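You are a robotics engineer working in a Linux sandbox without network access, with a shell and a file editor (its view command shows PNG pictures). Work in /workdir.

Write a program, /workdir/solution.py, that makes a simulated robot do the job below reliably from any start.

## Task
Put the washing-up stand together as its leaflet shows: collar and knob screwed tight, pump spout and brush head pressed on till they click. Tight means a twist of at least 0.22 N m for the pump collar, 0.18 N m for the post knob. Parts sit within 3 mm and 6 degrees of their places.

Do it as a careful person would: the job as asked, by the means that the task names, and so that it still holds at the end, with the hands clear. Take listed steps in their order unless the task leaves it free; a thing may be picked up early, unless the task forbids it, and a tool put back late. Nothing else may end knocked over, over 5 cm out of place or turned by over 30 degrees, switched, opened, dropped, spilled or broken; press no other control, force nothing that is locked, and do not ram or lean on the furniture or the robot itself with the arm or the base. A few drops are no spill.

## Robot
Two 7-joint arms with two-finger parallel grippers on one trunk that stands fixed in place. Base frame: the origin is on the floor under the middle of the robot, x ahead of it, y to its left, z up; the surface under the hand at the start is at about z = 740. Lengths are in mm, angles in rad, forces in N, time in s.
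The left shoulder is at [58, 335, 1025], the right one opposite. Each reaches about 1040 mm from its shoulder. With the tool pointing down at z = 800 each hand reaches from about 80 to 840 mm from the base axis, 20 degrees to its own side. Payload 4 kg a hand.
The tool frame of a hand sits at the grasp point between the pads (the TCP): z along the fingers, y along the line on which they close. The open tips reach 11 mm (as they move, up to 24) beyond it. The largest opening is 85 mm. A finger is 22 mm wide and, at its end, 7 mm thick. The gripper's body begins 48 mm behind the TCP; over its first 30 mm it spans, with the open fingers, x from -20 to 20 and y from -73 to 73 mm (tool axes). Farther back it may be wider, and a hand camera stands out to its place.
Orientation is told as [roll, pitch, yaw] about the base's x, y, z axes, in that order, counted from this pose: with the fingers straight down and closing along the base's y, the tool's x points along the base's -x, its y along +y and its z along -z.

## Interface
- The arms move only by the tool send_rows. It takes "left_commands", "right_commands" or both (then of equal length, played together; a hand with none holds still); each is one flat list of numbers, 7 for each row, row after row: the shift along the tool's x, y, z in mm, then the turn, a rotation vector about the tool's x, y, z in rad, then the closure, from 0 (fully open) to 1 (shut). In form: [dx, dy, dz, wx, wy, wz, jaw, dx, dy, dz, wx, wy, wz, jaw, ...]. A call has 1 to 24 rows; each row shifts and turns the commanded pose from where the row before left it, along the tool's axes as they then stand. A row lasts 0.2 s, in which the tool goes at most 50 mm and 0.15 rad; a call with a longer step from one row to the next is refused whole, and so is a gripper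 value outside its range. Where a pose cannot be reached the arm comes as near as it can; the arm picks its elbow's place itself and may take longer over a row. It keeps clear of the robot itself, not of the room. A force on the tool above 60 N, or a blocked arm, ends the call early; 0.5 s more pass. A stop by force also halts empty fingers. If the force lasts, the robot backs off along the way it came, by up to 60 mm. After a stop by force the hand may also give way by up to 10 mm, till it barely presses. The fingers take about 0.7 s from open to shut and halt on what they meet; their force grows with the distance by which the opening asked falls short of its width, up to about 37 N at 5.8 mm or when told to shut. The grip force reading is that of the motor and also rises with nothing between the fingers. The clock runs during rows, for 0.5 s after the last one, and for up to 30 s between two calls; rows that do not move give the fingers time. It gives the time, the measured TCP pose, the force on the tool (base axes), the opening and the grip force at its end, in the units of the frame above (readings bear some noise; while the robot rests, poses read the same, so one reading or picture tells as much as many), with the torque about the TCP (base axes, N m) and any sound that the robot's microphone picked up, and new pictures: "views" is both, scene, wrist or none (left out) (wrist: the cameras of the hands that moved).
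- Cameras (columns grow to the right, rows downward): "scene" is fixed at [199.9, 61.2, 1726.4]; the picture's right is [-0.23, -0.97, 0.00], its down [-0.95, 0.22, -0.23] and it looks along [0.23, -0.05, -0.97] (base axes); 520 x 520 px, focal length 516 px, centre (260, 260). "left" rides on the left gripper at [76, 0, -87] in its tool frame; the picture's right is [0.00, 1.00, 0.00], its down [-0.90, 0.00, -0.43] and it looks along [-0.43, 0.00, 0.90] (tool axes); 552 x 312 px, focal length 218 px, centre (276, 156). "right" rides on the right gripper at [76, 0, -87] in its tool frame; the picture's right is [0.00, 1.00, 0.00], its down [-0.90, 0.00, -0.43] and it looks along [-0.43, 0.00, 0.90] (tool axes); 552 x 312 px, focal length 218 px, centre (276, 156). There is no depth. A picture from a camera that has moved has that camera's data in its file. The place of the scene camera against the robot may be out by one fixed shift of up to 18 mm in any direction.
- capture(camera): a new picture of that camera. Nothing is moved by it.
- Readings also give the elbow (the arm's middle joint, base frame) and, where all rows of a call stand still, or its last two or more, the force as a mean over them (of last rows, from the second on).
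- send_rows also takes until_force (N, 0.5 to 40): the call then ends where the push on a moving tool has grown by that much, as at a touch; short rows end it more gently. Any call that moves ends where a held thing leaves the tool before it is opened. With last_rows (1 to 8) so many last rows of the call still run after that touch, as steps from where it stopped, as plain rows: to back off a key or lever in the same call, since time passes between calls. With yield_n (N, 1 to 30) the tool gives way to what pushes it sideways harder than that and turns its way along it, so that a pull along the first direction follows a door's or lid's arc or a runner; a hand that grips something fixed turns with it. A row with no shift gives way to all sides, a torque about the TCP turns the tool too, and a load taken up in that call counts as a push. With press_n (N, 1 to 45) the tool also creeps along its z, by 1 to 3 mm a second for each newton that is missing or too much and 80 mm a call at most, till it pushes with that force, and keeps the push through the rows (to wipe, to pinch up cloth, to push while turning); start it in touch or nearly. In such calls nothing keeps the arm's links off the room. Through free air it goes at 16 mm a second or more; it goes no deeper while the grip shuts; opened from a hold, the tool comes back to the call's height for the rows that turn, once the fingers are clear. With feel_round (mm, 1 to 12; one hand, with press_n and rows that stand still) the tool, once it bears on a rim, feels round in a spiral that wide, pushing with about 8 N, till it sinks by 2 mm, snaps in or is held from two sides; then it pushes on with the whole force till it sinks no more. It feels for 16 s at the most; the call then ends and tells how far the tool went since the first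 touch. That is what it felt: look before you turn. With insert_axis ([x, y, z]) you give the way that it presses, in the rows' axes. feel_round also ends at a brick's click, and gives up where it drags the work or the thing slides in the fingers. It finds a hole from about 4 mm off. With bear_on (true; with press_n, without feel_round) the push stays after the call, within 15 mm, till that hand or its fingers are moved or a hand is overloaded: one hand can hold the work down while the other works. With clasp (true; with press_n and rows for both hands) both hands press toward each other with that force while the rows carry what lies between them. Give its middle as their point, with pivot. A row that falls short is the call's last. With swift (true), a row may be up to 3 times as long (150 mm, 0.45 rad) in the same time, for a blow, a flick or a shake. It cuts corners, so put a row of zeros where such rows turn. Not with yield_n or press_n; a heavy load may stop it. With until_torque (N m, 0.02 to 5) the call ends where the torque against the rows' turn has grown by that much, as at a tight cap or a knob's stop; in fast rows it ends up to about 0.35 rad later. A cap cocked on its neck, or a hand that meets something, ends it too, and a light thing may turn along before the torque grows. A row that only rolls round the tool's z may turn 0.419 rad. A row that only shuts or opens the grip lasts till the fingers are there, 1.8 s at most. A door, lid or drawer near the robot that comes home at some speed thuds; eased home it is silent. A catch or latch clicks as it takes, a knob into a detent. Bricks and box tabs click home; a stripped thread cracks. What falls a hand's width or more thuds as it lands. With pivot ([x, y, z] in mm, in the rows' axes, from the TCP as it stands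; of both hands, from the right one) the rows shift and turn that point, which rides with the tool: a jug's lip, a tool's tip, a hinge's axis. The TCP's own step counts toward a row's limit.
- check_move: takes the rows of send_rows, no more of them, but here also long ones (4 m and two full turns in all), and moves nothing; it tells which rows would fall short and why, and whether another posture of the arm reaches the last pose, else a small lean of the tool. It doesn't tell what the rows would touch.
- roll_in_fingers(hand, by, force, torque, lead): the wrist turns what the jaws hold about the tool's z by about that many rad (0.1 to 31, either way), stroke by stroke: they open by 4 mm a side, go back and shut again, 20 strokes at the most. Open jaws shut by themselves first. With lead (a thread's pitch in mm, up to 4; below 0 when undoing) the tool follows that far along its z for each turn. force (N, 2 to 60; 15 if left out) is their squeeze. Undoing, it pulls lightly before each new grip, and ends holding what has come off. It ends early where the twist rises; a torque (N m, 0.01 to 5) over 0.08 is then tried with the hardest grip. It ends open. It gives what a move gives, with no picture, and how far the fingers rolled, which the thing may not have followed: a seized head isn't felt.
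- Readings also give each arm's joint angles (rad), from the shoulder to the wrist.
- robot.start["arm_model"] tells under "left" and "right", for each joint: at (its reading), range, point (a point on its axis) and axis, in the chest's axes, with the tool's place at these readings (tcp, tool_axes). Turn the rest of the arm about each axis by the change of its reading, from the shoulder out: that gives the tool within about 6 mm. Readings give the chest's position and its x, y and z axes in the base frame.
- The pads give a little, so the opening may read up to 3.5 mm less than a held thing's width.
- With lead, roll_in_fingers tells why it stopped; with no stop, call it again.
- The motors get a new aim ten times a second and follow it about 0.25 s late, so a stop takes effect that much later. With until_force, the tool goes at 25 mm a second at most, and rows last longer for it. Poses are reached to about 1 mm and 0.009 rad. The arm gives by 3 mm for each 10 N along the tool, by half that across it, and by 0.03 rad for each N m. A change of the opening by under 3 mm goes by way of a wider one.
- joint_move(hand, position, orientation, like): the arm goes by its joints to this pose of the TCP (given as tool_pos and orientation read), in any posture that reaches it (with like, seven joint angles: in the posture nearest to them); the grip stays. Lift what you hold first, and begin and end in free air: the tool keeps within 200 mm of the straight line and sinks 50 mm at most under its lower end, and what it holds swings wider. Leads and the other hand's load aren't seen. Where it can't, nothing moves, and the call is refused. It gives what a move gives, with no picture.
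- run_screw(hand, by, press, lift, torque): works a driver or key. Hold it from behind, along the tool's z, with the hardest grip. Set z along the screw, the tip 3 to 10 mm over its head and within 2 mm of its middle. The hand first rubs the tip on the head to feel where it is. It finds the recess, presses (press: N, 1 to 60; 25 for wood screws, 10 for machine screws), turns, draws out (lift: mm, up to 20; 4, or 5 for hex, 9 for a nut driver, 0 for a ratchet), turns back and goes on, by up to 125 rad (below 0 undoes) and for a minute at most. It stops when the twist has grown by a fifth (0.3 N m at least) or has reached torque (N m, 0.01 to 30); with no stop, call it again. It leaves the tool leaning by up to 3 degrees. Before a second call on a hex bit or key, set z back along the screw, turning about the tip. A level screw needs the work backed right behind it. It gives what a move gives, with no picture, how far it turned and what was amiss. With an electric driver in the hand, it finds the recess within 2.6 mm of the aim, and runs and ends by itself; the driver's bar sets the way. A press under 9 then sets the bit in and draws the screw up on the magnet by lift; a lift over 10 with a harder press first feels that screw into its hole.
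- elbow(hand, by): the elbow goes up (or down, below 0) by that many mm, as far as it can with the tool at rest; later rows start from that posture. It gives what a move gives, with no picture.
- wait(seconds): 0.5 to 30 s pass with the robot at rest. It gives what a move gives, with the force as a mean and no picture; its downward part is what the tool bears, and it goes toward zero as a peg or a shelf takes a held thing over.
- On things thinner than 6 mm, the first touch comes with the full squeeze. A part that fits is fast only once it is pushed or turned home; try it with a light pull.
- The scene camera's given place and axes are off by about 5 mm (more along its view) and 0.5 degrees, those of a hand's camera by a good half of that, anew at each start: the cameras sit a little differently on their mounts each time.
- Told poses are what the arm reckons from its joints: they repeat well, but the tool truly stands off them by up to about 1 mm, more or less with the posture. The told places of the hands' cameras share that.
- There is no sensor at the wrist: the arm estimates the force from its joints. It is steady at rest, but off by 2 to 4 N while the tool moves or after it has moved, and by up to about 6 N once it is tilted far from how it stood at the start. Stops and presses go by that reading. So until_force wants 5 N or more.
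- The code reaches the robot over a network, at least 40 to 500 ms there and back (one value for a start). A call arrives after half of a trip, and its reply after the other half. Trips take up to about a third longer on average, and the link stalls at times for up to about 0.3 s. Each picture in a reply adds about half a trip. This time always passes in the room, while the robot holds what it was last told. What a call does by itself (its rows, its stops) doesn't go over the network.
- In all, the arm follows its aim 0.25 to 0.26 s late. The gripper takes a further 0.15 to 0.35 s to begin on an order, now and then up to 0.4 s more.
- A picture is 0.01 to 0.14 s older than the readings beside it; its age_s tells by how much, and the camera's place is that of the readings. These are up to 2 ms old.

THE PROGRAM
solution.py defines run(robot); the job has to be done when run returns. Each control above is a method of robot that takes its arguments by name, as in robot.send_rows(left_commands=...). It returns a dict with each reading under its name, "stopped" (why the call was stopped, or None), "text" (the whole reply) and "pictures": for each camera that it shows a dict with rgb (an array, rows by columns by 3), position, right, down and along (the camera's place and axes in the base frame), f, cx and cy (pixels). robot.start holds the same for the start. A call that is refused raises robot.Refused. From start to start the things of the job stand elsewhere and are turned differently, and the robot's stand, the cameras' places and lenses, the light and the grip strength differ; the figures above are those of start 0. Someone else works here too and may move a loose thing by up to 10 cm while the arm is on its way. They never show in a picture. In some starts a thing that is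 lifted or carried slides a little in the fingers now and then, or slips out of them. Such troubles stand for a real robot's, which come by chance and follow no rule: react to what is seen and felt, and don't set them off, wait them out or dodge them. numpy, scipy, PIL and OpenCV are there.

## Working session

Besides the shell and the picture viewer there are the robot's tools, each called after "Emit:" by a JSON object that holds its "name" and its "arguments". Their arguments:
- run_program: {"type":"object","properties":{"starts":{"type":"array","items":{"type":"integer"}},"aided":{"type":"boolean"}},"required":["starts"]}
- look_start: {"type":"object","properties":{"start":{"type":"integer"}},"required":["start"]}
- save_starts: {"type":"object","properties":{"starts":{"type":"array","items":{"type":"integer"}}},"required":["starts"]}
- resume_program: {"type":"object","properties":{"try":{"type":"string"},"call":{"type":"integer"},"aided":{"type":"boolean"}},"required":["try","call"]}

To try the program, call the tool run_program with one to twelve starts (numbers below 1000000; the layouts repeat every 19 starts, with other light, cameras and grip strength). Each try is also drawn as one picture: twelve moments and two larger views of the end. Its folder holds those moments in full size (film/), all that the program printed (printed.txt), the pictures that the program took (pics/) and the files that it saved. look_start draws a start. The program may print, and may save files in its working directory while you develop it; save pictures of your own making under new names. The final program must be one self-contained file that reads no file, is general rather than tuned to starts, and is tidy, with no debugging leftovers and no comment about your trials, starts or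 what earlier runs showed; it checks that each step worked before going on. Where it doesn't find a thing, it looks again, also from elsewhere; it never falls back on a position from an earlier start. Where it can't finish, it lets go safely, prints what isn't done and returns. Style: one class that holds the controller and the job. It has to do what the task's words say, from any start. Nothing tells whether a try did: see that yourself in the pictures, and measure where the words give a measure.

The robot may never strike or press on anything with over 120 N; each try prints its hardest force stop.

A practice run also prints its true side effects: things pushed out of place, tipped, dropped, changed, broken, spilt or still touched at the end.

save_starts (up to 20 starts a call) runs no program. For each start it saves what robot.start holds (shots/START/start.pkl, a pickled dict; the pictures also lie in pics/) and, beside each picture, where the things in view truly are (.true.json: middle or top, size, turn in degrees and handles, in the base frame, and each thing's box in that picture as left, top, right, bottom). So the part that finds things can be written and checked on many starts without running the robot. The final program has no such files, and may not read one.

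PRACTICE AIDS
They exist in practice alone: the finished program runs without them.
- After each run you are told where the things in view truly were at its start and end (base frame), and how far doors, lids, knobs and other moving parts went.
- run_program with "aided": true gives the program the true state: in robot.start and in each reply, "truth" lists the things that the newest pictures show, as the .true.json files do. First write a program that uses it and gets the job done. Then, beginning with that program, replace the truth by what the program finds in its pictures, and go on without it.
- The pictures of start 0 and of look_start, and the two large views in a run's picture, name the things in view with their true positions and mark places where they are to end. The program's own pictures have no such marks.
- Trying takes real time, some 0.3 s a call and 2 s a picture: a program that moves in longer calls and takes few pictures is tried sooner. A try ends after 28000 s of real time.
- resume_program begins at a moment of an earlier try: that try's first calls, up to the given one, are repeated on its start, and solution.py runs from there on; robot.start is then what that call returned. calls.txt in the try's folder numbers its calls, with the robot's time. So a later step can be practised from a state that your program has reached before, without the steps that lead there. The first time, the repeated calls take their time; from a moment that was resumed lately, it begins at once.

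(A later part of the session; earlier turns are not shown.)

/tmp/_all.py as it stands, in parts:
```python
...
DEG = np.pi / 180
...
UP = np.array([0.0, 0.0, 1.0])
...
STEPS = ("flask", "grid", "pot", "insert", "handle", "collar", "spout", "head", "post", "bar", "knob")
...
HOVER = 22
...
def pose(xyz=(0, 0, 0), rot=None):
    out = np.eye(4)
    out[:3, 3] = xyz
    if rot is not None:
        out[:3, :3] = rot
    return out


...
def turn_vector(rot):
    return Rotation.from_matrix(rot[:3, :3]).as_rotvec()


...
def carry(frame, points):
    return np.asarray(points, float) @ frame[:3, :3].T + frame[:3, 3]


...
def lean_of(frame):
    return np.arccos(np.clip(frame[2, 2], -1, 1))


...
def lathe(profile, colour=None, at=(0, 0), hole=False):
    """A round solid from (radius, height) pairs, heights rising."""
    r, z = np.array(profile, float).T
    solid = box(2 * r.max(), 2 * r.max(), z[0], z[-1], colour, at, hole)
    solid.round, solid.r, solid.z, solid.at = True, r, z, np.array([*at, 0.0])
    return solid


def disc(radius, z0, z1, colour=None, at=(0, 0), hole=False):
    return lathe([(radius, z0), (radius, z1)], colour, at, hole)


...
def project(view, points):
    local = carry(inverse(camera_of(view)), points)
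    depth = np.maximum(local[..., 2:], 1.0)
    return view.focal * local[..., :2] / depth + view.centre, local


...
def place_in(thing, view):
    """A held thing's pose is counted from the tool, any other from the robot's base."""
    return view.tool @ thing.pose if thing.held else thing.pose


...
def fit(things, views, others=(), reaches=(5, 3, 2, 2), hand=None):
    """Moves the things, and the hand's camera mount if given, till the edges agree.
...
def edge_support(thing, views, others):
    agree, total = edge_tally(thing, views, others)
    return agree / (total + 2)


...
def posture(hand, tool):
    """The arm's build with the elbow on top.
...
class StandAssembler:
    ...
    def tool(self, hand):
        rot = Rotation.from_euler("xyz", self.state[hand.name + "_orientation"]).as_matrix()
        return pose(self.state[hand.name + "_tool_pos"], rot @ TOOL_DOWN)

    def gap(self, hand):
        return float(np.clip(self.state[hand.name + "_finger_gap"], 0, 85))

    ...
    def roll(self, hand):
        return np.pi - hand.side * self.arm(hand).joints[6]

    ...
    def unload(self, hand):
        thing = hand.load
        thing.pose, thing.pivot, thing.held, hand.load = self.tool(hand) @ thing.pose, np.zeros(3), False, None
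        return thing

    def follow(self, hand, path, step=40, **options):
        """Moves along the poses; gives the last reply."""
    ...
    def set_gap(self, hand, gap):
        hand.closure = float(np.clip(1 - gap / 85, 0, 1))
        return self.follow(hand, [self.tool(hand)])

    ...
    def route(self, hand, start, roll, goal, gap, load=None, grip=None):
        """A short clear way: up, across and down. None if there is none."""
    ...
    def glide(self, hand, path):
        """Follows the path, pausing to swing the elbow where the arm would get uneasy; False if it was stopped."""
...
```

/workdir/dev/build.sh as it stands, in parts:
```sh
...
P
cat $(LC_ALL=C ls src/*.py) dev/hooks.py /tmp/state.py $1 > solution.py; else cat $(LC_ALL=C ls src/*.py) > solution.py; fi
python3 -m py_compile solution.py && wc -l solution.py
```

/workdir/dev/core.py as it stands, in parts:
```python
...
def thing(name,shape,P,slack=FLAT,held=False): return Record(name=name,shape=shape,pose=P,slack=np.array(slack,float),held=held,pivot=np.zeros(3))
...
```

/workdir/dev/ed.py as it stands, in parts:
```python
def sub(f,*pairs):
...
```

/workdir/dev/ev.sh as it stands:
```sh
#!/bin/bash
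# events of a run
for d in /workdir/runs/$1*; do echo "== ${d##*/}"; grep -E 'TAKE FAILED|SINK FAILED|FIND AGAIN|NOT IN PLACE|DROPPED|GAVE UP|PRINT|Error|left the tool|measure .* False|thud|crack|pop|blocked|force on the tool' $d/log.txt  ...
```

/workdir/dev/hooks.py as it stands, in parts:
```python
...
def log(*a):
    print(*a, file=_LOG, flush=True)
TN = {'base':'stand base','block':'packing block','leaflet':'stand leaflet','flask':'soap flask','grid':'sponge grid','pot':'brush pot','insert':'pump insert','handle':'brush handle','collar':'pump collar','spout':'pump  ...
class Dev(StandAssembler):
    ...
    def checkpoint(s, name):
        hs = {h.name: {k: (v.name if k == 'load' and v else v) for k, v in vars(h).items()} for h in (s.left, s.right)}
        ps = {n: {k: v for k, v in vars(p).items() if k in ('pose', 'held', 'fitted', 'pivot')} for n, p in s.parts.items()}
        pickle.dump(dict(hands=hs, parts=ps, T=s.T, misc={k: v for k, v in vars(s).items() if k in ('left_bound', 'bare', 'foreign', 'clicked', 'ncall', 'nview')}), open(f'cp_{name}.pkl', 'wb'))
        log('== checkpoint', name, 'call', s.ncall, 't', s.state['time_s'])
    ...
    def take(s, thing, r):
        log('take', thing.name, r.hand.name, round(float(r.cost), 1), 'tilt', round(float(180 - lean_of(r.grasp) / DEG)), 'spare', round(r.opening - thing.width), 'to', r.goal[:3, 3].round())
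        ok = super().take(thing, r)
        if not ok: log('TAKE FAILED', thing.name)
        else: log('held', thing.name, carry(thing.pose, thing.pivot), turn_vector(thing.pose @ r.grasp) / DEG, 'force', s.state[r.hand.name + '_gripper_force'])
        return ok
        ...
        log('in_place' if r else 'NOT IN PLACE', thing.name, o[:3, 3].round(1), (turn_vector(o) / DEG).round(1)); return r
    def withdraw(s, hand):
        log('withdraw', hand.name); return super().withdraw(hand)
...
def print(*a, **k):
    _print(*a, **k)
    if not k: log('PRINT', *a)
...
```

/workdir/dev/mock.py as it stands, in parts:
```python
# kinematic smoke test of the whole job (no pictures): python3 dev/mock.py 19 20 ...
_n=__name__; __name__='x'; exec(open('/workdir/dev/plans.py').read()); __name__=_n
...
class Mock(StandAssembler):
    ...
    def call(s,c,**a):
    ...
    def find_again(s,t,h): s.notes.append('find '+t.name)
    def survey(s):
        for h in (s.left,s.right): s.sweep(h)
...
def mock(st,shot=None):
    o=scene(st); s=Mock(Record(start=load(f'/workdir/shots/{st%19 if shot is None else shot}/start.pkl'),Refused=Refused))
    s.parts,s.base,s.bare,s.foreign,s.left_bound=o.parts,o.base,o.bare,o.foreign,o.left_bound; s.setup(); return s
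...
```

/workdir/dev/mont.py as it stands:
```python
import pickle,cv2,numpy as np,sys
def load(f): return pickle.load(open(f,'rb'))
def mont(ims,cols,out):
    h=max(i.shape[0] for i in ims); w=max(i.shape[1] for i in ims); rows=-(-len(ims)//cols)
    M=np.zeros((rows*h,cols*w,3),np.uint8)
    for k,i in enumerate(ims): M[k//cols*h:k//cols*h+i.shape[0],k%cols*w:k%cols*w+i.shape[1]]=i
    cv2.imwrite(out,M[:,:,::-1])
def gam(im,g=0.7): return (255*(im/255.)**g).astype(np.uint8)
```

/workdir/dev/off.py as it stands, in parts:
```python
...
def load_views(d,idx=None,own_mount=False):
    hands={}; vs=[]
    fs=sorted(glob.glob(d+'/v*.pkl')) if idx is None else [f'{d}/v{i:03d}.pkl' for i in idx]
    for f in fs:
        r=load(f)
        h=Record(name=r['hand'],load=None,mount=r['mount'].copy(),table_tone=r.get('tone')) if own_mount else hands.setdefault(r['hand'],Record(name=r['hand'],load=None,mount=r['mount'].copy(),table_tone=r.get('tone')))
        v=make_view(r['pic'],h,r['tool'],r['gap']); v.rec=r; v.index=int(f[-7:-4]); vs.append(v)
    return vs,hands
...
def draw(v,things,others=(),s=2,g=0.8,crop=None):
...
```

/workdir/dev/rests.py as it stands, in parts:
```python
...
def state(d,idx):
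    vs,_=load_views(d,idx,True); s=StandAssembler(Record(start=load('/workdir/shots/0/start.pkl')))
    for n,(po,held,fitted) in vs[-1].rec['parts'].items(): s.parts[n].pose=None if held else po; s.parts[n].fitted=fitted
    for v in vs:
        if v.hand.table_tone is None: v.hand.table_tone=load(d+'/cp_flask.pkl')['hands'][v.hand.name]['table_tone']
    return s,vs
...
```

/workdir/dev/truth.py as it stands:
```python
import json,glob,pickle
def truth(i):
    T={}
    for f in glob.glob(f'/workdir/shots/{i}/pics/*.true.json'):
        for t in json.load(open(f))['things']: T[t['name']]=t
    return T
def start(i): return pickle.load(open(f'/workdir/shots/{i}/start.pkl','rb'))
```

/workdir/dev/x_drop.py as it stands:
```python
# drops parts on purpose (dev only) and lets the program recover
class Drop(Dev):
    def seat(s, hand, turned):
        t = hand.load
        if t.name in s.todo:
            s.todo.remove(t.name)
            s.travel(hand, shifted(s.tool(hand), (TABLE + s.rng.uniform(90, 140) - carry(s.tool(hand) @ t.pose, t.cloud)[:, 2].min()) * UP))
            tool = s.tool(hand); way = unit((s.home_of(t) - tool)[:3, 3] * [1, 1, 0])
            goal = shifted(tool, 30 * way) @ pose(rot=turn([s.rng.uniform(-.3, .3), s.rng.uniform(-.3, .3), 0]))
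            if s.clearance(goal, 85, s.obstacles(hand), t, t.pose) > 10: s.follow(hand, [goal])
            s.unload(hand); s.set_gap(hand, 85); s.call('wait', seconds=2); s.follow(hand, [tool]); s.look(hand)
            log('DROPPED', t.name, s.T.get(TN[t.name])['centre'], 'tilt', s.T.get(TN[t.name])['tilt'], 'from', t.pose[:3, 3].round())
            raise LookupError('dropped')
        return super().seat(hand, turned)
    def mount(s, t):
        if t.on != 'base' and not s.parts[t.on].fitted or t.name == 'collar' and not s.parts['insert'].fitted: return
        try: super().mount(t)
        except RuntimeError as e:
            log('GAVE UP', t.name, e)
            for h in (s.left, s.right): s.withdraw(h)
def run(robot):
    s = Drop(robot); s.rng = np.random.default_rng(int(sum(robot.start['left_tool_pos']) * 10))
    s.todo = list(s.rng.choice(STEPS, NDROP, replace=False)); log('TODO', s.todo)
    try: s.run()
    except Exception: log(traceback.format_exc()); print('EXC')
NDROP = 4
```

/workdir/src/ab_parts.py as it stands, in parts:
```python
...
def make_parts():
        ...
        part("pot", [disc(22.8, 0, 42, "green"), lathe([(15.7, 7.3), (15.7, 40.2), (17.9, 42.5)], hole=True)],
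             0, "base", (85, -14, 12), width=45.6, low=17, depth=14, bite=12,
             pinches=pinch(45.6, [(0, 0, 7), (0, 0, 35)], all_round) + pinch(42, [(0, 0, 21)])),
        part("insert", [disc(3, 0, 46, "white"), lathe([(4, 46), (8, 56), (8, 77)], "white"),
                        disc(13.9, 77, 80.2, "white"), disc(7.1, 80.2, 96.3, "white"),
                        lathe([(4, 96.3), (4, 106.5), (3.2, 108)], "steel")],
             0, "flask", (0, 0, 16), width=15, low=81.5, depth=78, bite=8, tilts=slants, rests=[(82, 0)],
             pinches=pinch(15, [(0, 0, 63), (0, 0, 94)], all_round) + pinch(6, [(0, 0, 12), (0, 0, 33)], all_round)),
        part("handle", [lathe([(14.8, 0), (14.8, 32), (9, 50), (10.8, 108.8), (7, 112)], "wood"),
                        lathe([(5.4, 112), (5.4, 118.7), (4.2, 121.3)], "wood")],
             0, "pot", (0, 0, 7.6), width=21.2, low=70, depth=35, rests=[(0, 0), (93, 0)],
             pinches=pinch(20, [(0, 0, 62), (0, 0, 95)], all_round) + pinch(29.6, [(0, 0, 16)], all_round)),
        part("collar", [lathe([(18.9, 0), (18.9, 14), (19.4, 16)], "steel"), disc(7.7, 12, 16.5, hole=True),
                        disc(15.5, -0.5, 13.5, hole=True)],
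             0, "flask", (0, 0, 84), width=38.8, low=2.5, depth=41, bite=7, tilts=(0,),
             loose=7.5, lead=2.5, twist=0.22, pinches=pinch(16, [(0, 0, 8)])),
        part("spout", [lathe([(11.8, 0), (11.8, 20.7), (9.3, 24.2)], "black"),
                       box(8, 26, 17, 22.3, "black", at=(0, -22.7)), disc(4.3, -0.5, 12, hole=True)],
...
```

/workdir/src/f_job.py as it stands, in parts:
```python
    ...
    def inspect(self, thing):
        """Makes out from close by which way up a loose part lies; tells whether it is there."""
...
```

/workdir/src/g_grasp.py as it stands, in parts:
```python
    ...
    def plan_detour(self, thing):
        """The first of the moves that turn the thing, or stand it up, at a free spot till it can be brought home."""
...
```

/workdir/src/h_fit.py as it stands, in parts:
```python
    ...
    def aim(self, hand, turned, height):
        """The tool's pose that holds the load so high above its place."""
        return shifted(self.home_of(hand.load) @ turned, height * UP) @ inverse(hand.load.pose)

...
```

```bash
cd /workdir && pkill -f synth.py; grep -A32 -m1 "^take knob" runs/028_start109/log.txt | sed -E 's/ j [-0-9.,]+ u [0-9.]+ el -?[0-9]+//' | cut -c1-200; grep -E "^press knob" runs/028_*/log.txt | awk -F: '{a[$1]=$0} END{for(k in a) print a[k]}' | cut -c6-130
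```

```text
take knob left 4.6 tilt 0 spare 24 to [539.  32. 928.]
  #437 825s  l 1r | 537.5 62.0 984.8 | -0.2 0.2 91.8 F 0 -1 -2 Tz 0.11 g 50.8
  #438 830s  l 21r | 277.8 -144.5 805.0 | -0.2 -0.1 174.4 F 0 -1 -3 Tz -0.17 g 50.8
  view 92 left
  #441 833s  l 6r | 344.6 -118.6 805.2 | -0.2 -0.1 174.4 F 1 -1 -2 Tz 0.06 g 50.8
  view 93 left
measure knob True [92, 93] 0.57[-0.6  0.3  0.1] at [ 344.4 -118.3  749.6] y-20.7 l0.0 | err [-0.6  0.7  0.6] y-78.0 l0
  #444 837s  l 9r until_force=9 | 344.5 -118.8 765.7 | 0.3 -0.1 174.4 F 0 0 -2 Tz -0.02 g 50.8
  #445 838s  l 1r | 344.6 -118.9 766.2 | 0.3 0.0 174.4 F -1 0 -1 Tz 0.04 g 26.4
  view 94 left
measure knob* True [94] 0.82[-0.2  0.  -0. ] at [ 344.1 -118.9  749.7] y-20.7 l0.3 | err [-0.9  0.1 -0.3] y-78.0 l0
  #448 841s  l 3r | 344.8 -118.7 788.3 | 0.3 0.0 174.4 F 0 -1 -3 Tz -0.02 g 26.4
held knob [-0.52  0.   16.55] [ 0.   -0.    0.07] force 40.1
  #449 846s  l 21r | 505.4 94.3 988.2 | 0.2 -0.1 92.0 F 1 -1 -2 Tz 0.19 g 26.4
  view 95 left
  #452 849s  l 6r | 540.1 30.8 987.7 | -0.1 0.0 92.0 F -1 0 -2 Tz 0.1 g 26.4
  view 96 left
measure knob* True [95, 96] 0.54[-2.3  0.1 -0. ] 0.52[-2.   0.1 -1.1] at [539.9  34.  971.4] y-102.9 l0.1 | err [-0.1  3.  -5.6] y-164.0 l0
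measure base True [95, 96] 0.87[-0.3  0.2  0. ] at [574.7  32.7 753. ] y92.2 l0.0 | err [-0.3 -0.3  0. ] y92.0 l0
measure bar True [95, 96] 0.78[ 0.2 -0.3 -0. ] at [539.3  31.4 929. ] y91.9 l0.0 | err [ 0.3 -0.6 -0. ] y-88.0 l0
  #455 852s  l 3r | 539.7 28.2 973.8 | -0.1 -0.1 92.5 F 1 -1 -2 Tz -0.04 g 26.4
  #456 853s  l 1r | 539.7 29.0 968.8 | -0.1 0.0 92.1 F 1 -1 -2 Tz 0.04 g 26.4
  #457 855s  l 10r press_n=5.8 | 539.9 29.1 960.1 | -0.5 0.1 92.1 F -1 -1 5 Tz 0.15 g 26.4
press knob [8.  2.1] {} left [0.58 0.42 6.05] F [-1.3, -1.0, 5.2]
  #458 856s  l 1r | 539.3 29.0 960.0 | -0.1 0.1 92.1 F -1 0 4 Tz 0.09 g 26.4
  #459 861s roll_in_fingers l by=0.3 force=60 lead=1 torque=0.243 | 539.1 28.9 956.2 | -0.1 0.3 75.0 F 0 0 -2 Tz -0.13 g 40.0 fingers rolled: 0.297 strokes: 1
  #460 866s  l 24r | 539.4 30.9 959.1 | -0.2 0.1 -143.7 F 0 0 -3 Tz -0.03 g 40.0 heard: thud
  #461 875s roll_in_fingers l by=2.3994943403811826 force=60 lead=1 torque=0.243 | 539.3 32.8 958.7 | 0.0 -0.2 79.0 F 0 0 -2 Tz -0.11 g 12.8 fingers rolled: 2.409 strokes: 2
  #462 880s  l 23r | 539.1 31.0 958.5 | 0.0 -0.2 -143.7 F 1 -2 -2 Tz -0.07 g 12.8
  #463 889s roll_in_fingers l by=2.39494505098404 force=60 lead=1 torque=0.243 | 539.5 30.7 958.7 | -0.1 -0.2 79.4 F -2 0 0 Tz -0.01 g 12.8 fingers rolled: 2.391 strokes: 2
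  #464 894s  l 23r | 539.4 29.9 958.3 | -0.1 -0.1 -143.7 F 0 -2 -3 Tz -0.09 g 12.8
  #465 903s roll_in_fingers l by=2.397651428219219 force=60 lead=1 torque=0.243 | 540.1 30.8 958.4 | 0.0 0.1 79.0 F 0 -2 -3 Tz 0.07 g 12.8 fingers rolled: 2.391 strokes: 2
  #466 909s  l 23r | 540.0 30.6 958.3 | -0.2 0.1 -143.6 F 0 0 -1 Tz -0.15 g 12.8
028_start118/log.txt:press knob [8. 2.] {} left [-0.09  0.07  6.08] F [-0.7, 0.3, 7.8]
028_start109/log.txt:press knob [8. 2.] {} left [ 0.76 -0.26  5.75] F [-1.4, 0.2, 7.6]
028_start117/log.txt:press knob [8.  2.1] {} left [0.25 0.14 5.96] F [-0.9, 1.1, 6.8]
028_start116/log.txt:press knob [8.  1.9] {} left [ 0.65 -0.95  6.18] F [-1.8, 0.1, 7.7]
028_start123/log.txt:press knob [8.  2.1] {} left [0.36 0.04 5.5 ] F [-3.3, 0.8, 7.9]
028_start114/log.txt:press knob [8. 2.] {} left [0.44 0.19 4.36] F [0.9, -0.3, 8.9]
028_start113/log.txt:press knob [8.  2.2] {} left [ 0.68 -0.37  5.96] F [-0.3, -0.6, 8.3]
028_start119/log.txt:press knob [8.  2.1] {} left [0.69 0.09 6.09] F [0.4, 1.1, 6.5]
028_start104/log.txt:press knob [8.  2.1] {} left [0.43 0.91 5.94] F [-0.4, -3.1, 6.9]
028_start112/log.txt:press knob [8.  2.1] {} left [-0.23  0.95  5.72] F [2.1, -0.8, 8.9]
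```

```bash
cd /workdir && cat dev/zoom.py | cut -c1-220; grep -E "measure handle" runs/028_start112/log.txt runs/028_start117/log.txt | cut -c1-120
```

```text
exec(open('/workdir/dev/off.py').read())
# zoom.py run:name:idx,idx ... -> crops round the part, raw | overlay
ims=[]
S=int(os.environ.get('S',260))
for arg in sys.argv[1:]:
    run,name,idx=arg.split(':'); d=glob.glob('/workdir/runs/'+run+'*')[0]
    for i in eval('['+idx+']'):
        v=load_views(d,[i],True)[0][0]; P=make_parts()
        for n,(po,held,_) in v.rec['parts'].items(): P[n].pose=po; P[n].held=held
        ps=[p for p in P.values() if p.pose is not None]; t=P[name]
        if os.environ.get('FIT'): t.slack=np.array([5,5,0.3,0,0,.1]); fit([t],[v],ps,(4,3,2))
        px=project(v,carry(place_in(t,v),t.cloud))[0]; px=np.clip(px,0,v.size); c=(px.min(0)+px.max(0))/2; h=(px.max(0)-px.min(0)).max()/2+8
        s=max(2,int(np.ceil(S/2/h)))
        for things in ([],[t]):
            im=draw(v,things,ps,s,g=float(os.environ.get('G',0.6))); im=cv2.getRectSubPix(im,(int(2*h*s),)*2,tuple(float(x) for x in c*s))
            ims.append(cv2.resize(im,(S,S),interpolation=cv2.INTER_AREA))
mont(ims,int(os.environ.get('C',6)),'/workdir/pics/m.png')
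runs/028_start112/log.txt:measure handle True [50, 51] 0.86[-0.1 -0.1 -0. ] at [ 414.3 -302.2  800.6] y4.5 l0.0 | err [ 
runs/028_start112/log.txt:measure handle* True [52] 0.77[-0.3 -0.1 -0. ] at [ 414.  -302.5  800.6] y4.5 l0.2 | err [-0. 
runs/028_start112/log.txt:measure handle* True [53, 54] 0.76[-0. -0.  0.] 0.77[-0.7 -0.   0.8] at [459.7  27.2 878.2] y4
runs/028_start112/log.txt:measure handle True [55, 56] 0.74[ 0.2 -0.1  0. ] 0.76[0.1 0.2 0.9] at [459.8  26.8 820.2] y46
runs/028_start112/log.txt:measure handle True [55, 56] 0.74[ 0.2 -0.1  0. ] at [459.8  26.8 820.2] y46.2 l0.1 | err [-0.
runs/028_start112/log.txt:measure handle True [74, 75] 0.78[ 0.2 -0.2  0. ] at [459.7  26.8 820.2] y46.2 l0.1 | err [-0.
runs/028_start112/log.txt:measure handle True [76, 77] 0.63[-0.1  0.3  0. ] at [459.5  27.1 820.2] y46.3 l0.1 | err [-0.
runs/028_start117/log.txt:measure handle True [56, 57] 0.84[ 0.3  0.  -0. ] at [ 374.4 -254.8  800.6] y-6.0 l0.0 | err [
runs/028_start117/log.txt:measure handle* True [58] 0.77[-0.2 -0.1  0. ] at [ 374.2 -254.7  800.6] y-6.0 l0.0 | err [ 0.
runs/028_start117/log.txt:measure handle* True [59, 60] 0.73[-0.  0.  0.] 0.77[-2.  -0.1  2.1] at [504.1  22.5 877. ] y1
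runs/028_start117/log.txt:measure handle True [61, 62] 0.80[0.5 0.4 0. ] 0.79[0.5 0.4 0.7] at [506.9  22.5 820.2] y13.0 
runs/028_start117/log.txt:measure handle True [61, 62] 0.80[0.5 0.4 0. ] at [506.9  22.5 820.2] y13.0 l0.3 | err [-0.1  
runs/028_start117/log.txt:measure handle True [80, 81] 0.80[-0.  -0.1  0. ] at [506.8  22.2 820.2] y13.0 l0.2 | err [-0.
runs/028_start117/log.txt:measure handle True [82, 83] 0.69[-0.4 -0.1  0. ] at [506.3  22.2 820.2] y13.0 l0.2 | err [-0.
```

```bash
cd /workdir && cat > /tmp/t.py <<'E'
exec(open('/workdir/dev/off.py').read())
ims=[]
for run,i in (('028_start112',52),('028_start112',54),('028_start112',51),('028_start117',58),('028_start117',60),('028_start117',57)):
    v=load_views('/workdir/runs/'+run,[i],True)[0][0]; P=make_parts()
    r=load(f'/workdir/runs/{run}/v{i+(i in (52,58)):03d}.pkl')
    for n,(po,held,_) in r['parts'].items(): P[n].pose=po; P[n].held=held
    t=P['handle']; c=project(v,carry(place_in(t,v),[0,0,108]))[0]; h=38 if t.held else 26
    for things in ([],[t]):
        im=draw(v,things,[],6,g=.7); ims.append(cv2.resize(cv2.getRectSubPix(im,(12*h,)*2,tuple(float(x) for x in c*6)),(300,300),interpolation=cv2.INTER_AREA))
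mont(ims,6,'/workdir/pics/m.png')
E
python3 /tmp/t.py; sed -n 1,14p dev/dims.py | cut -c1-220
```

```text
exec(open('/workdir/dev/core.py').read())
from scipy.spatial import cKDTree
def dimfit(make,par,groups,iters=4,prior=2.0,reach=(3,2,2,2),others=()):
    """groups: list of (thing, views). refine params of make(**par) with poses marginalised"""
    names=list(par); p0=dict(par)
    for it in range(iters):
        N=np.eye(len(names))/prior**2; g=-np.array([par[n]-p0[n] for n in names])/prior**2; rs=[]
        for t,views in groups:
            t.shape=make(**par); oth=getattr(t,'others',others); fit([t],views,oth,reaches=(3,2))
            A=[];b=[];W=[]
            for v in views:
                m=match_edges(t,v,oth,reach[min(it,len(reach)-1)])
                if m is None: continue
                fr=place_in(t,v); cam=camera_of(v); eye=carry(inverse(fr),cam[:3,3])
```

View /workdir/pics/m.png

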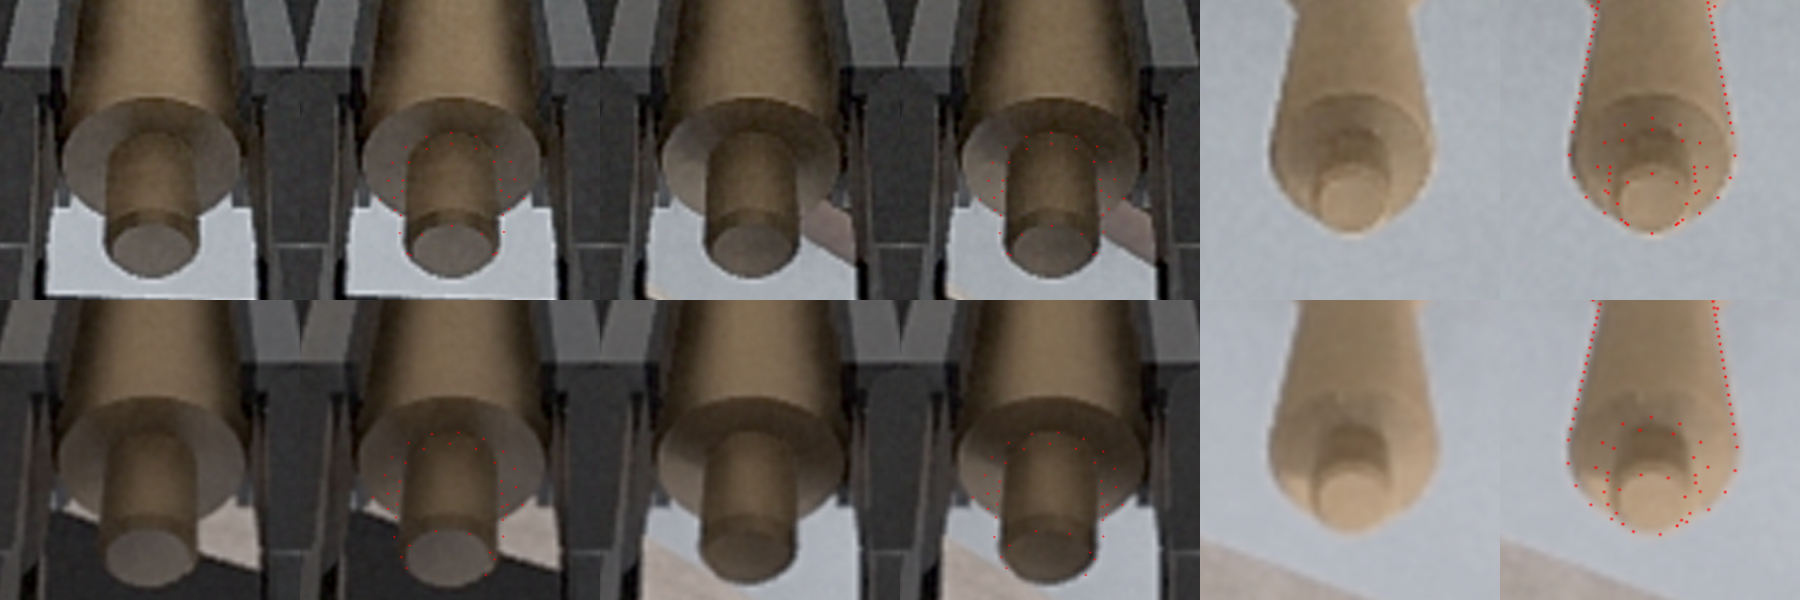

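```bash
cd /workdir && cat > dev/refit.py <<'E'
exec(open('/workdir/dev/off.py').read())
import re
def groups(name,runs):
    G=[]
    for d in runs:
        for m in re.finditer(rf'^measure {name}(\*?) True \[([\d, ]+)\]',open(d+'/log.txt').read(),re.M):
            idx=eval('['+m[2]+']')
            if G and G[-1][3]==(d,idx): continue
            vs=load_views(d,idx,True)[0]; P=make_parts()
            try: r=load(f'{d}/v{idx[-1]+1:03d}.pkl') if len(idx)==1 or not m[1] else vs[-1].rec
            except Exception: continue
            for n,(po,held,_) in vs[-1].rec['parts'].items(): P[n].pose=po; P[n].held=held
            t=P[name]; t.pose,t.held,_=r['parts'][name]
            if t.held!=bool(m[1]): continue
            t.slack=np.array([1,1,.3,.01,.01,.05*bool(t.symmetry)]); t.pivot=t.middle
            G.append((t,vs,[p for p in P.values() if p.pose is not None and p is not t],(d,idx)))
    return G
def tune(G,make,par,steps=(.6,.3,.15)):
    def score(p):
        out=[]
        for t,vs,o,_ in G:
            u=copy(t); u.shape=make(**p); fit([u],vs,o,(2,2)); out.append(edge_support(u,vs,o))
        return np.mean(out)
    best=score(par); print('start',round(best,3),len(G),flush=True)
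    for st in steps:
        for k in par:
            for sg in (1,-1):
                while (c:=score(par|{k:round(par[k]+sg*st,2)}))>best+.0005: best=c; par[k]=round(par[k]+sg*st,2)
        print(round(best,3),par,flush=True)
runs=sorted(glob.glob('/workdir/runs/028_*'))[1:]
if sys.argv[1]=='handle':
    G=groups('handle',runs[2:6]); print('old',np.mean([edge_support(t,v,o) for t,v,o,_ in G]))
    tune(G,lambda r0,z0,r1,z1,r2,z2,rp,zc,rt,zt:[lathe([(r0,0),(r0,z0),(r1,z1),(r2,z2)],'wood'),lathe([(rp,z2),(rp,zc),(rt,zt)],'wood')],dict(r0=14.8,z0=32,r1=9,z1=50,r2=10.9,z2=110,rp=4.9,zc=119.7,rt=4,zt=121.3))
if sys.argv[1]=='knob':
    G=groups('knob',runs[2:9]); print('old',np.mean([edge_support(t,v,o) for t,v,o,_ in G]))
    tune(G,lambda r0,r1,z1,r2,z2:[lathe([(r0,0),(r1,z1),(r2,z2)],'black'),disc(3,-.5,13,hole=True)],dict(r0=13,r1=13,z1=15.4,r2=10.3,z2=19))
E
export OMP_NUM_THREADS=1; (timeout 550 python3 dev/refit.py knob > /tmp/k.txt 2>&1 &); timeout 550 python3 dev/refit.py handle; cat /tmp/k.txt
```

```text
old 0.7511126252879967
start 0.723 18
0.79 {'r0': 14.8, 'z0': 33.2, 'r1': 9, 'z1': 49.4, 'r2': 10.3, 'z2': 110.6, 'rp': 4.9, 'zc': 120.3, 'rt': 4, 'zt': 121.3}
0.796 {'r0': 15.1, 'z0': 32.9, 'r1': 9.3, 'z1': 49.4, 'r2': 10.0, 'z2': 110.6, 'rp': 4.9, 'zc': 120.3, 'rt': 4, 'zt': 121.6}
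0.8 {'r0': 14.95, 'z0': 32.9, 'r1': 9.45, 'z1': 49.25, 'r2': 10.0, 'z2': 110.6, 'rp': 4.9, 'zc': 120.3, 'rt': 4, 'zt': 121.6}
old 0.7179468166290441
start 0.723 23
0.725 {'r0': 13, 'r1': 13, 'z1': 15.4, 'r2': 10.3, 'z2': 18.4}
0.727 {'r0': 13, 'r1': 13, 'z1': 15.4, 'r2': 10.3, 'z2': 18.7}
0.73 {'r0': 12.85, 'r1': 13, 'z1': 15.55, 'r2': 10.3, 'z2': 18.7}
```

```bash
cd /workdir && python3 - <<'E'
import sys; sys.path.insert(0,'/workdir/dev')
from ed import sub
sub('src/ab_parts.py',('lathe([(14.8, 0), (14.8, 32), (9, 50), (10.8, 108.8), (7, 112)], "wood")','lathe([(14.9, 0), (14.9, 33), (9.3, 49.4), (10.2, 110.5)], "wood")'),
('lathe([(5.4, 112), (5.4, 118.7), (4.2, 121.3)], "wood")','lathe([(4.9, 110.5), (4.9, 120.3), (4, 121.5)], "wood")'))
sub('dev/hooks.py',("lean_of(r.grasp) / DEG)), 'spare', round(r.opening - thing.width), 'to', r.goal[:3, 3].round())","lean_of(thing.pose @ r.grasp.pose) / DEG)), 'lean', round(float(np.arcsin(abs((thing.pose @ r.grasp.pose)[2, 1])) / DEG)), 'w', r.grasp.width, 'spare', round(r.opening - r.grasp.width), 'to', r.goal[:3, 3].round(), round(float(lean_of(r.turned) / DEG)))"),
("turn_vector(thing.pose @ r.grasp)","turn_vector(thing.pose @ r.grasp.pose)"),
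("    def withdraw(s","""    def plan_detour(s, thing):
        t0 = time.time(); r = super().plan_detour(thing); log('detour' if r else 'NO PLAN', thing.name, f'{time.time() - t0:.0f}s', s.vs(thing))
        if not r: s.checkpoint('noplan_' + thing.name)
        return r
    def travel(s, hand, goal):
        try: return super().travel(hand, goal)
        except RuntimeError: log('NO WAY', hand.name, goal[:3, 3].round(), round(180 - lean_of(goal) / DEG), posture(hand, goal)); s.checkpoint(f'noway_{s.ncall}'); pickle.dump((goal, {k: v for k, v in s.state.items() if k != 'pictures'}), open(f'noway_{s.ncall}.pkl', 'wb')); raise
    def withdraw(s"""))
sub('dev/mock.py',("    def survey(s):","    def inspect(s,t): return True\n    def survey(s):"))
sub('dev/ev.sh',("TAKE FAILED|","TAKE FAILED|NO PLAN|NO WAY|"))
open('/workdir/dev/x_drop.py','w').write('''# drops parts on purpose (dev only) and lets the program recover
class Drop(Dev):
    def seat(s, hand, turned):
        t = hand.load
        if t.name in s.todo:
            s.todo.remove(t.name)
            path = s.route(hand, s.tool(hand), s.roll(hand), s.aim(hand, turned, t.depth + HOVER), s.gap(hand), t, t.pose)
            k = int(np.clip(s.rng.uniform(0, 1) * len(path), 1, len(path) - 1)); s.glide(hand, path[:k]); grip = t.pose
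            s.unload(hand); hand.closure = 1 - (t.width + 10) / 85; s.follow(hand, path[k:k + 6]); s.call('wait', seconds=1.5); s.set_gap(hand, 0); s.call('capture', camera='scene')
            t.pose = s.tool(hand) @ grip
            log('DROPPED', t.name, s.T.get(TN[t.name])['centre'], 'tilt', s.T.get(TN[t.name])['tilt'], 'from', t.pose[:3, 3].round())
            raise LookupError('dropped')
        return super().seat(hand, turned)
    def mount(s, t):
        if t.on != 'base' and not s.parts[t.on].fitted or t.name == 'collar' and not s.parts['insert'].fitted: return
        try: super().mount(t)
        except RuntimeError as e:
            log('GAVE UP', t.name, e)
            for h in (s.left, s.right): s.withdraw(h)
def run(robot):
    s = Drop(robot); s.rng = np.random.default_rng(int(sum(robot.start['left_tool_pos']) * 10))
    s.todo = list(s.rng.choice(STEPS, NDROP, replace=False)); log('TODO', s.todo)
    try: s.run()
    except Exception: log(traceback.format_exc()); print('EXC')
NDROP = 5
''')
E
timeout 570 dev/par.sh dev/mock.py | cut -c1-200
```

```text
The stand is assembled.
19 {'send_rows': 249, 'joint_move': 20, 'roll_in_fingers': 28} el 325 bound 460 u 0.9 lim 0 dev 4.0 [] 25
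The stand is assembled.
20 {'send_rows': 246, 'joint_move': 40, 'roll_in_fingers': 27} el 326 bound 460 u 0.9 lim 0 dev 4.3 [] 20
The stand is assembled.
21 {'send_rows': 257, 'joint_move': 44, 'roll_in_fingers': 28} el 334 bound 460 u 1.0 lim 0 dev 4.2 [] 20
The stand is assembled.
22 {'send_rows': 249, 'joint_move': 39, 'roll_in_fingers': 28} el 378 bound 460 u 1.0 lim 0 dev 4.1 [] 13
The stand is assembled.
23 {'send_rows': 251, 'joint_move': 33, 'roll_in_fingers': 28} el 352 bound 460 u 1.0 lim 0 dev 4.5 [] 16
The stand is assembled.
24 {'send_rows': 247, 'joint_move': 23, 'roll_in_fingers': 28} el 351 bound 460 u 1.0 lim 0 dev 4.5 [] 16
The stand is assembled.
25 {'send_rows': 251, 'joint_move': 30, 'roll_in_fingers': 28} el 347 bound 460 u 1.0 lim 0 dev 3.5 [] 22
The stand is assembled.
26 {'send_rows': 240, 'joint_move': 27, 'roll_in_fingers': 28} el 391 bound 460 u 1.0 lim 0 dev 4.0 [] 19
The stand is assembled.
27 {'send_rows': 258, 'joint_move': 73, 'roll_in_fingers': 28} el 364 bound 460 u 1.0 lim 0 dev 3.7 [] 21
The stand is assembled.
28 {'send_rows': 256, 'joint_move': 60, 'roll_in_fingers': 28} el 332 bound 460 u 1.0 lim 0 dev 4.1 [] 18
The stand is assembled.
29 {'send_rows': 247, 'joint_move': 51, 'roll_in_fingers': 28} el 326 bound 460 u 1.0 lim 0 dev 4.0 [] 21
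The stand is assembled.
30 {'send_rows': 241, 'joint_move': 11, 'roll_in_fingers': 28} el 347 bound 460 u 0.9 lim 0 dev 4.3 [] 15
The stand is assembled.
31 {'send_rows': 240, 'joint_move': 9, 'roll_in_fingers': 28} el 327 bound 460 u 0.9 lim 0 dev 3.8 [] 16
The stand is assembled.
32 {'send_rows': 263, 'joint_move': 57, 'roll_in_fingers': 28} el 483 bound 572 u 1.7 lim 0 dev 116.7 [] 20
The stand is assembled.
33 {'send_rows': 246, 'joint_move': 29, 'roll_in_fingers': 28} el 341 bound 460 u 1.0 lim 0 dev 4.5 [] 17
The stand is assembled.
34 {'send_rows': 244, 'joint_move': 24, 'roll_in_fingers': 28} el 376 bound 460 u 1.0 lim 0 dev 4.4 [] 18
The stand is assembled.
35 {'send_rows': 259, 'joint_move': 62, 'roll_in_fingers': 28} el 364 bound 460 u 1.0 lim 0 dev 4.5 [] 20
The stand is assembled.
36 {'send_rows': 249, 'joint_move': 40, 'roll_in_fingers': 28} el 388 bound 502 u 1.0 lim 0 dev 4.3 [] 24
The stand is assembled.
37 {'send_rows': 254, 'joint_move': 49, 'roll_in_fingers': 28} el 337 bound 460 u 1.0 lim 0 dev 3.7 [] 15
```

```bash
cd /workdir && ls && wc -l src/*.py && cat dev/x_drop.py && cat dev/ev.sh
```

```text
__pycache__
dev
pics
runs
shots
solution.py
solution_027_clean.py
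src
src_019_backup
src_027_backup
src_028_backup
start0
  256 src/a_geom.py
  107 src/ab_parts.py
  164 src/b_fit.py
  203 src/c_find.py
  200 src/d_arm.py
  229 src/e_control.py
  206 src/f_job.py
  218 src/g_grasp.py
  211 src/h_fit.py
 1794 total
# drops parts on purpose (dev only) and lets the program recover
class Drop(Dev):
    def seat(s, hand, turned):
        t = hand.load
        if t.name in s.todo:
            s.todo.remove(t.name)
            path = s.route(hand, s.tool(hand), s.roll(hand), s.aim(hand, turned, t.depth + HOVER), s.gap(hand), t, t.pose)
            k = int(np.clip(s.rng.uniform(0, 1) * len(path), 1, len(path) - 1)); s.glide(hand, path[:k]); grip = t.pose
            s.unload(hand); hand.closure = 1 - (t.width + 10) / 85; s.follow(hand, path[k:k + 6]); s.call('wait', seconds=1.5); s.set_gap(hand, 0); s.call('capture', camera='scene')
            t.pose = s.tool(hand) @ grip
            log('DROPPED', t.name, s.T.get(TN[t.name])['centre'], 'tilt', s.T.get(TN[t.name])['tilt'], 'from', t.pose[:3, 3].round())
            raise LookupError('dropped')
        return super().seat(hand, turned)
    def mount(s, t):
        if t.on != 'base' and not s.parts[t.on].fitted or t.name == 'collar' and not s.parts['insert'].fitted: return
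        try: super().mount(t)
        except RuntimeError as e:
            log('GAVE UP', t.name, e)
            for h in (s.left, s.right): s.withdraw(h)
def run(robot):
    s = Drop(robot); s.rng = np.random.default_rng(int(sum(robot.start['left_tool_pos']) * 10))
    s.todo = list(s.rng.choice(STEPS, NDROP, replace=False)); log('TODO', s.todo)
    try: s.run()
    except Exception: log(traceback.format_exc()); print('EXC')
NDROP = 5
#!/bin/bash
# events of a run
for d in /workdir/runs/$1*; do echo "== ${d##*/}"; grep -E 'TAKE FAILED|NO PLAN|NO WAY|SINK FAILED|FIND AGAIN|NOT IN PLACE|DROPPED|GAVE UP|PRINT|Error|left the tool|measure .* False|thud|crack|pop|blocked|force on the tool' $d/log.txt | sed -E 's/^ +(#[0-9]+ [0-9]+s [a-z_]* [lr]) .* el -?[0-9]+/\1/' | cut -c1-${2:-130} | tr -s ' ' | head -${3:-14}; done
```

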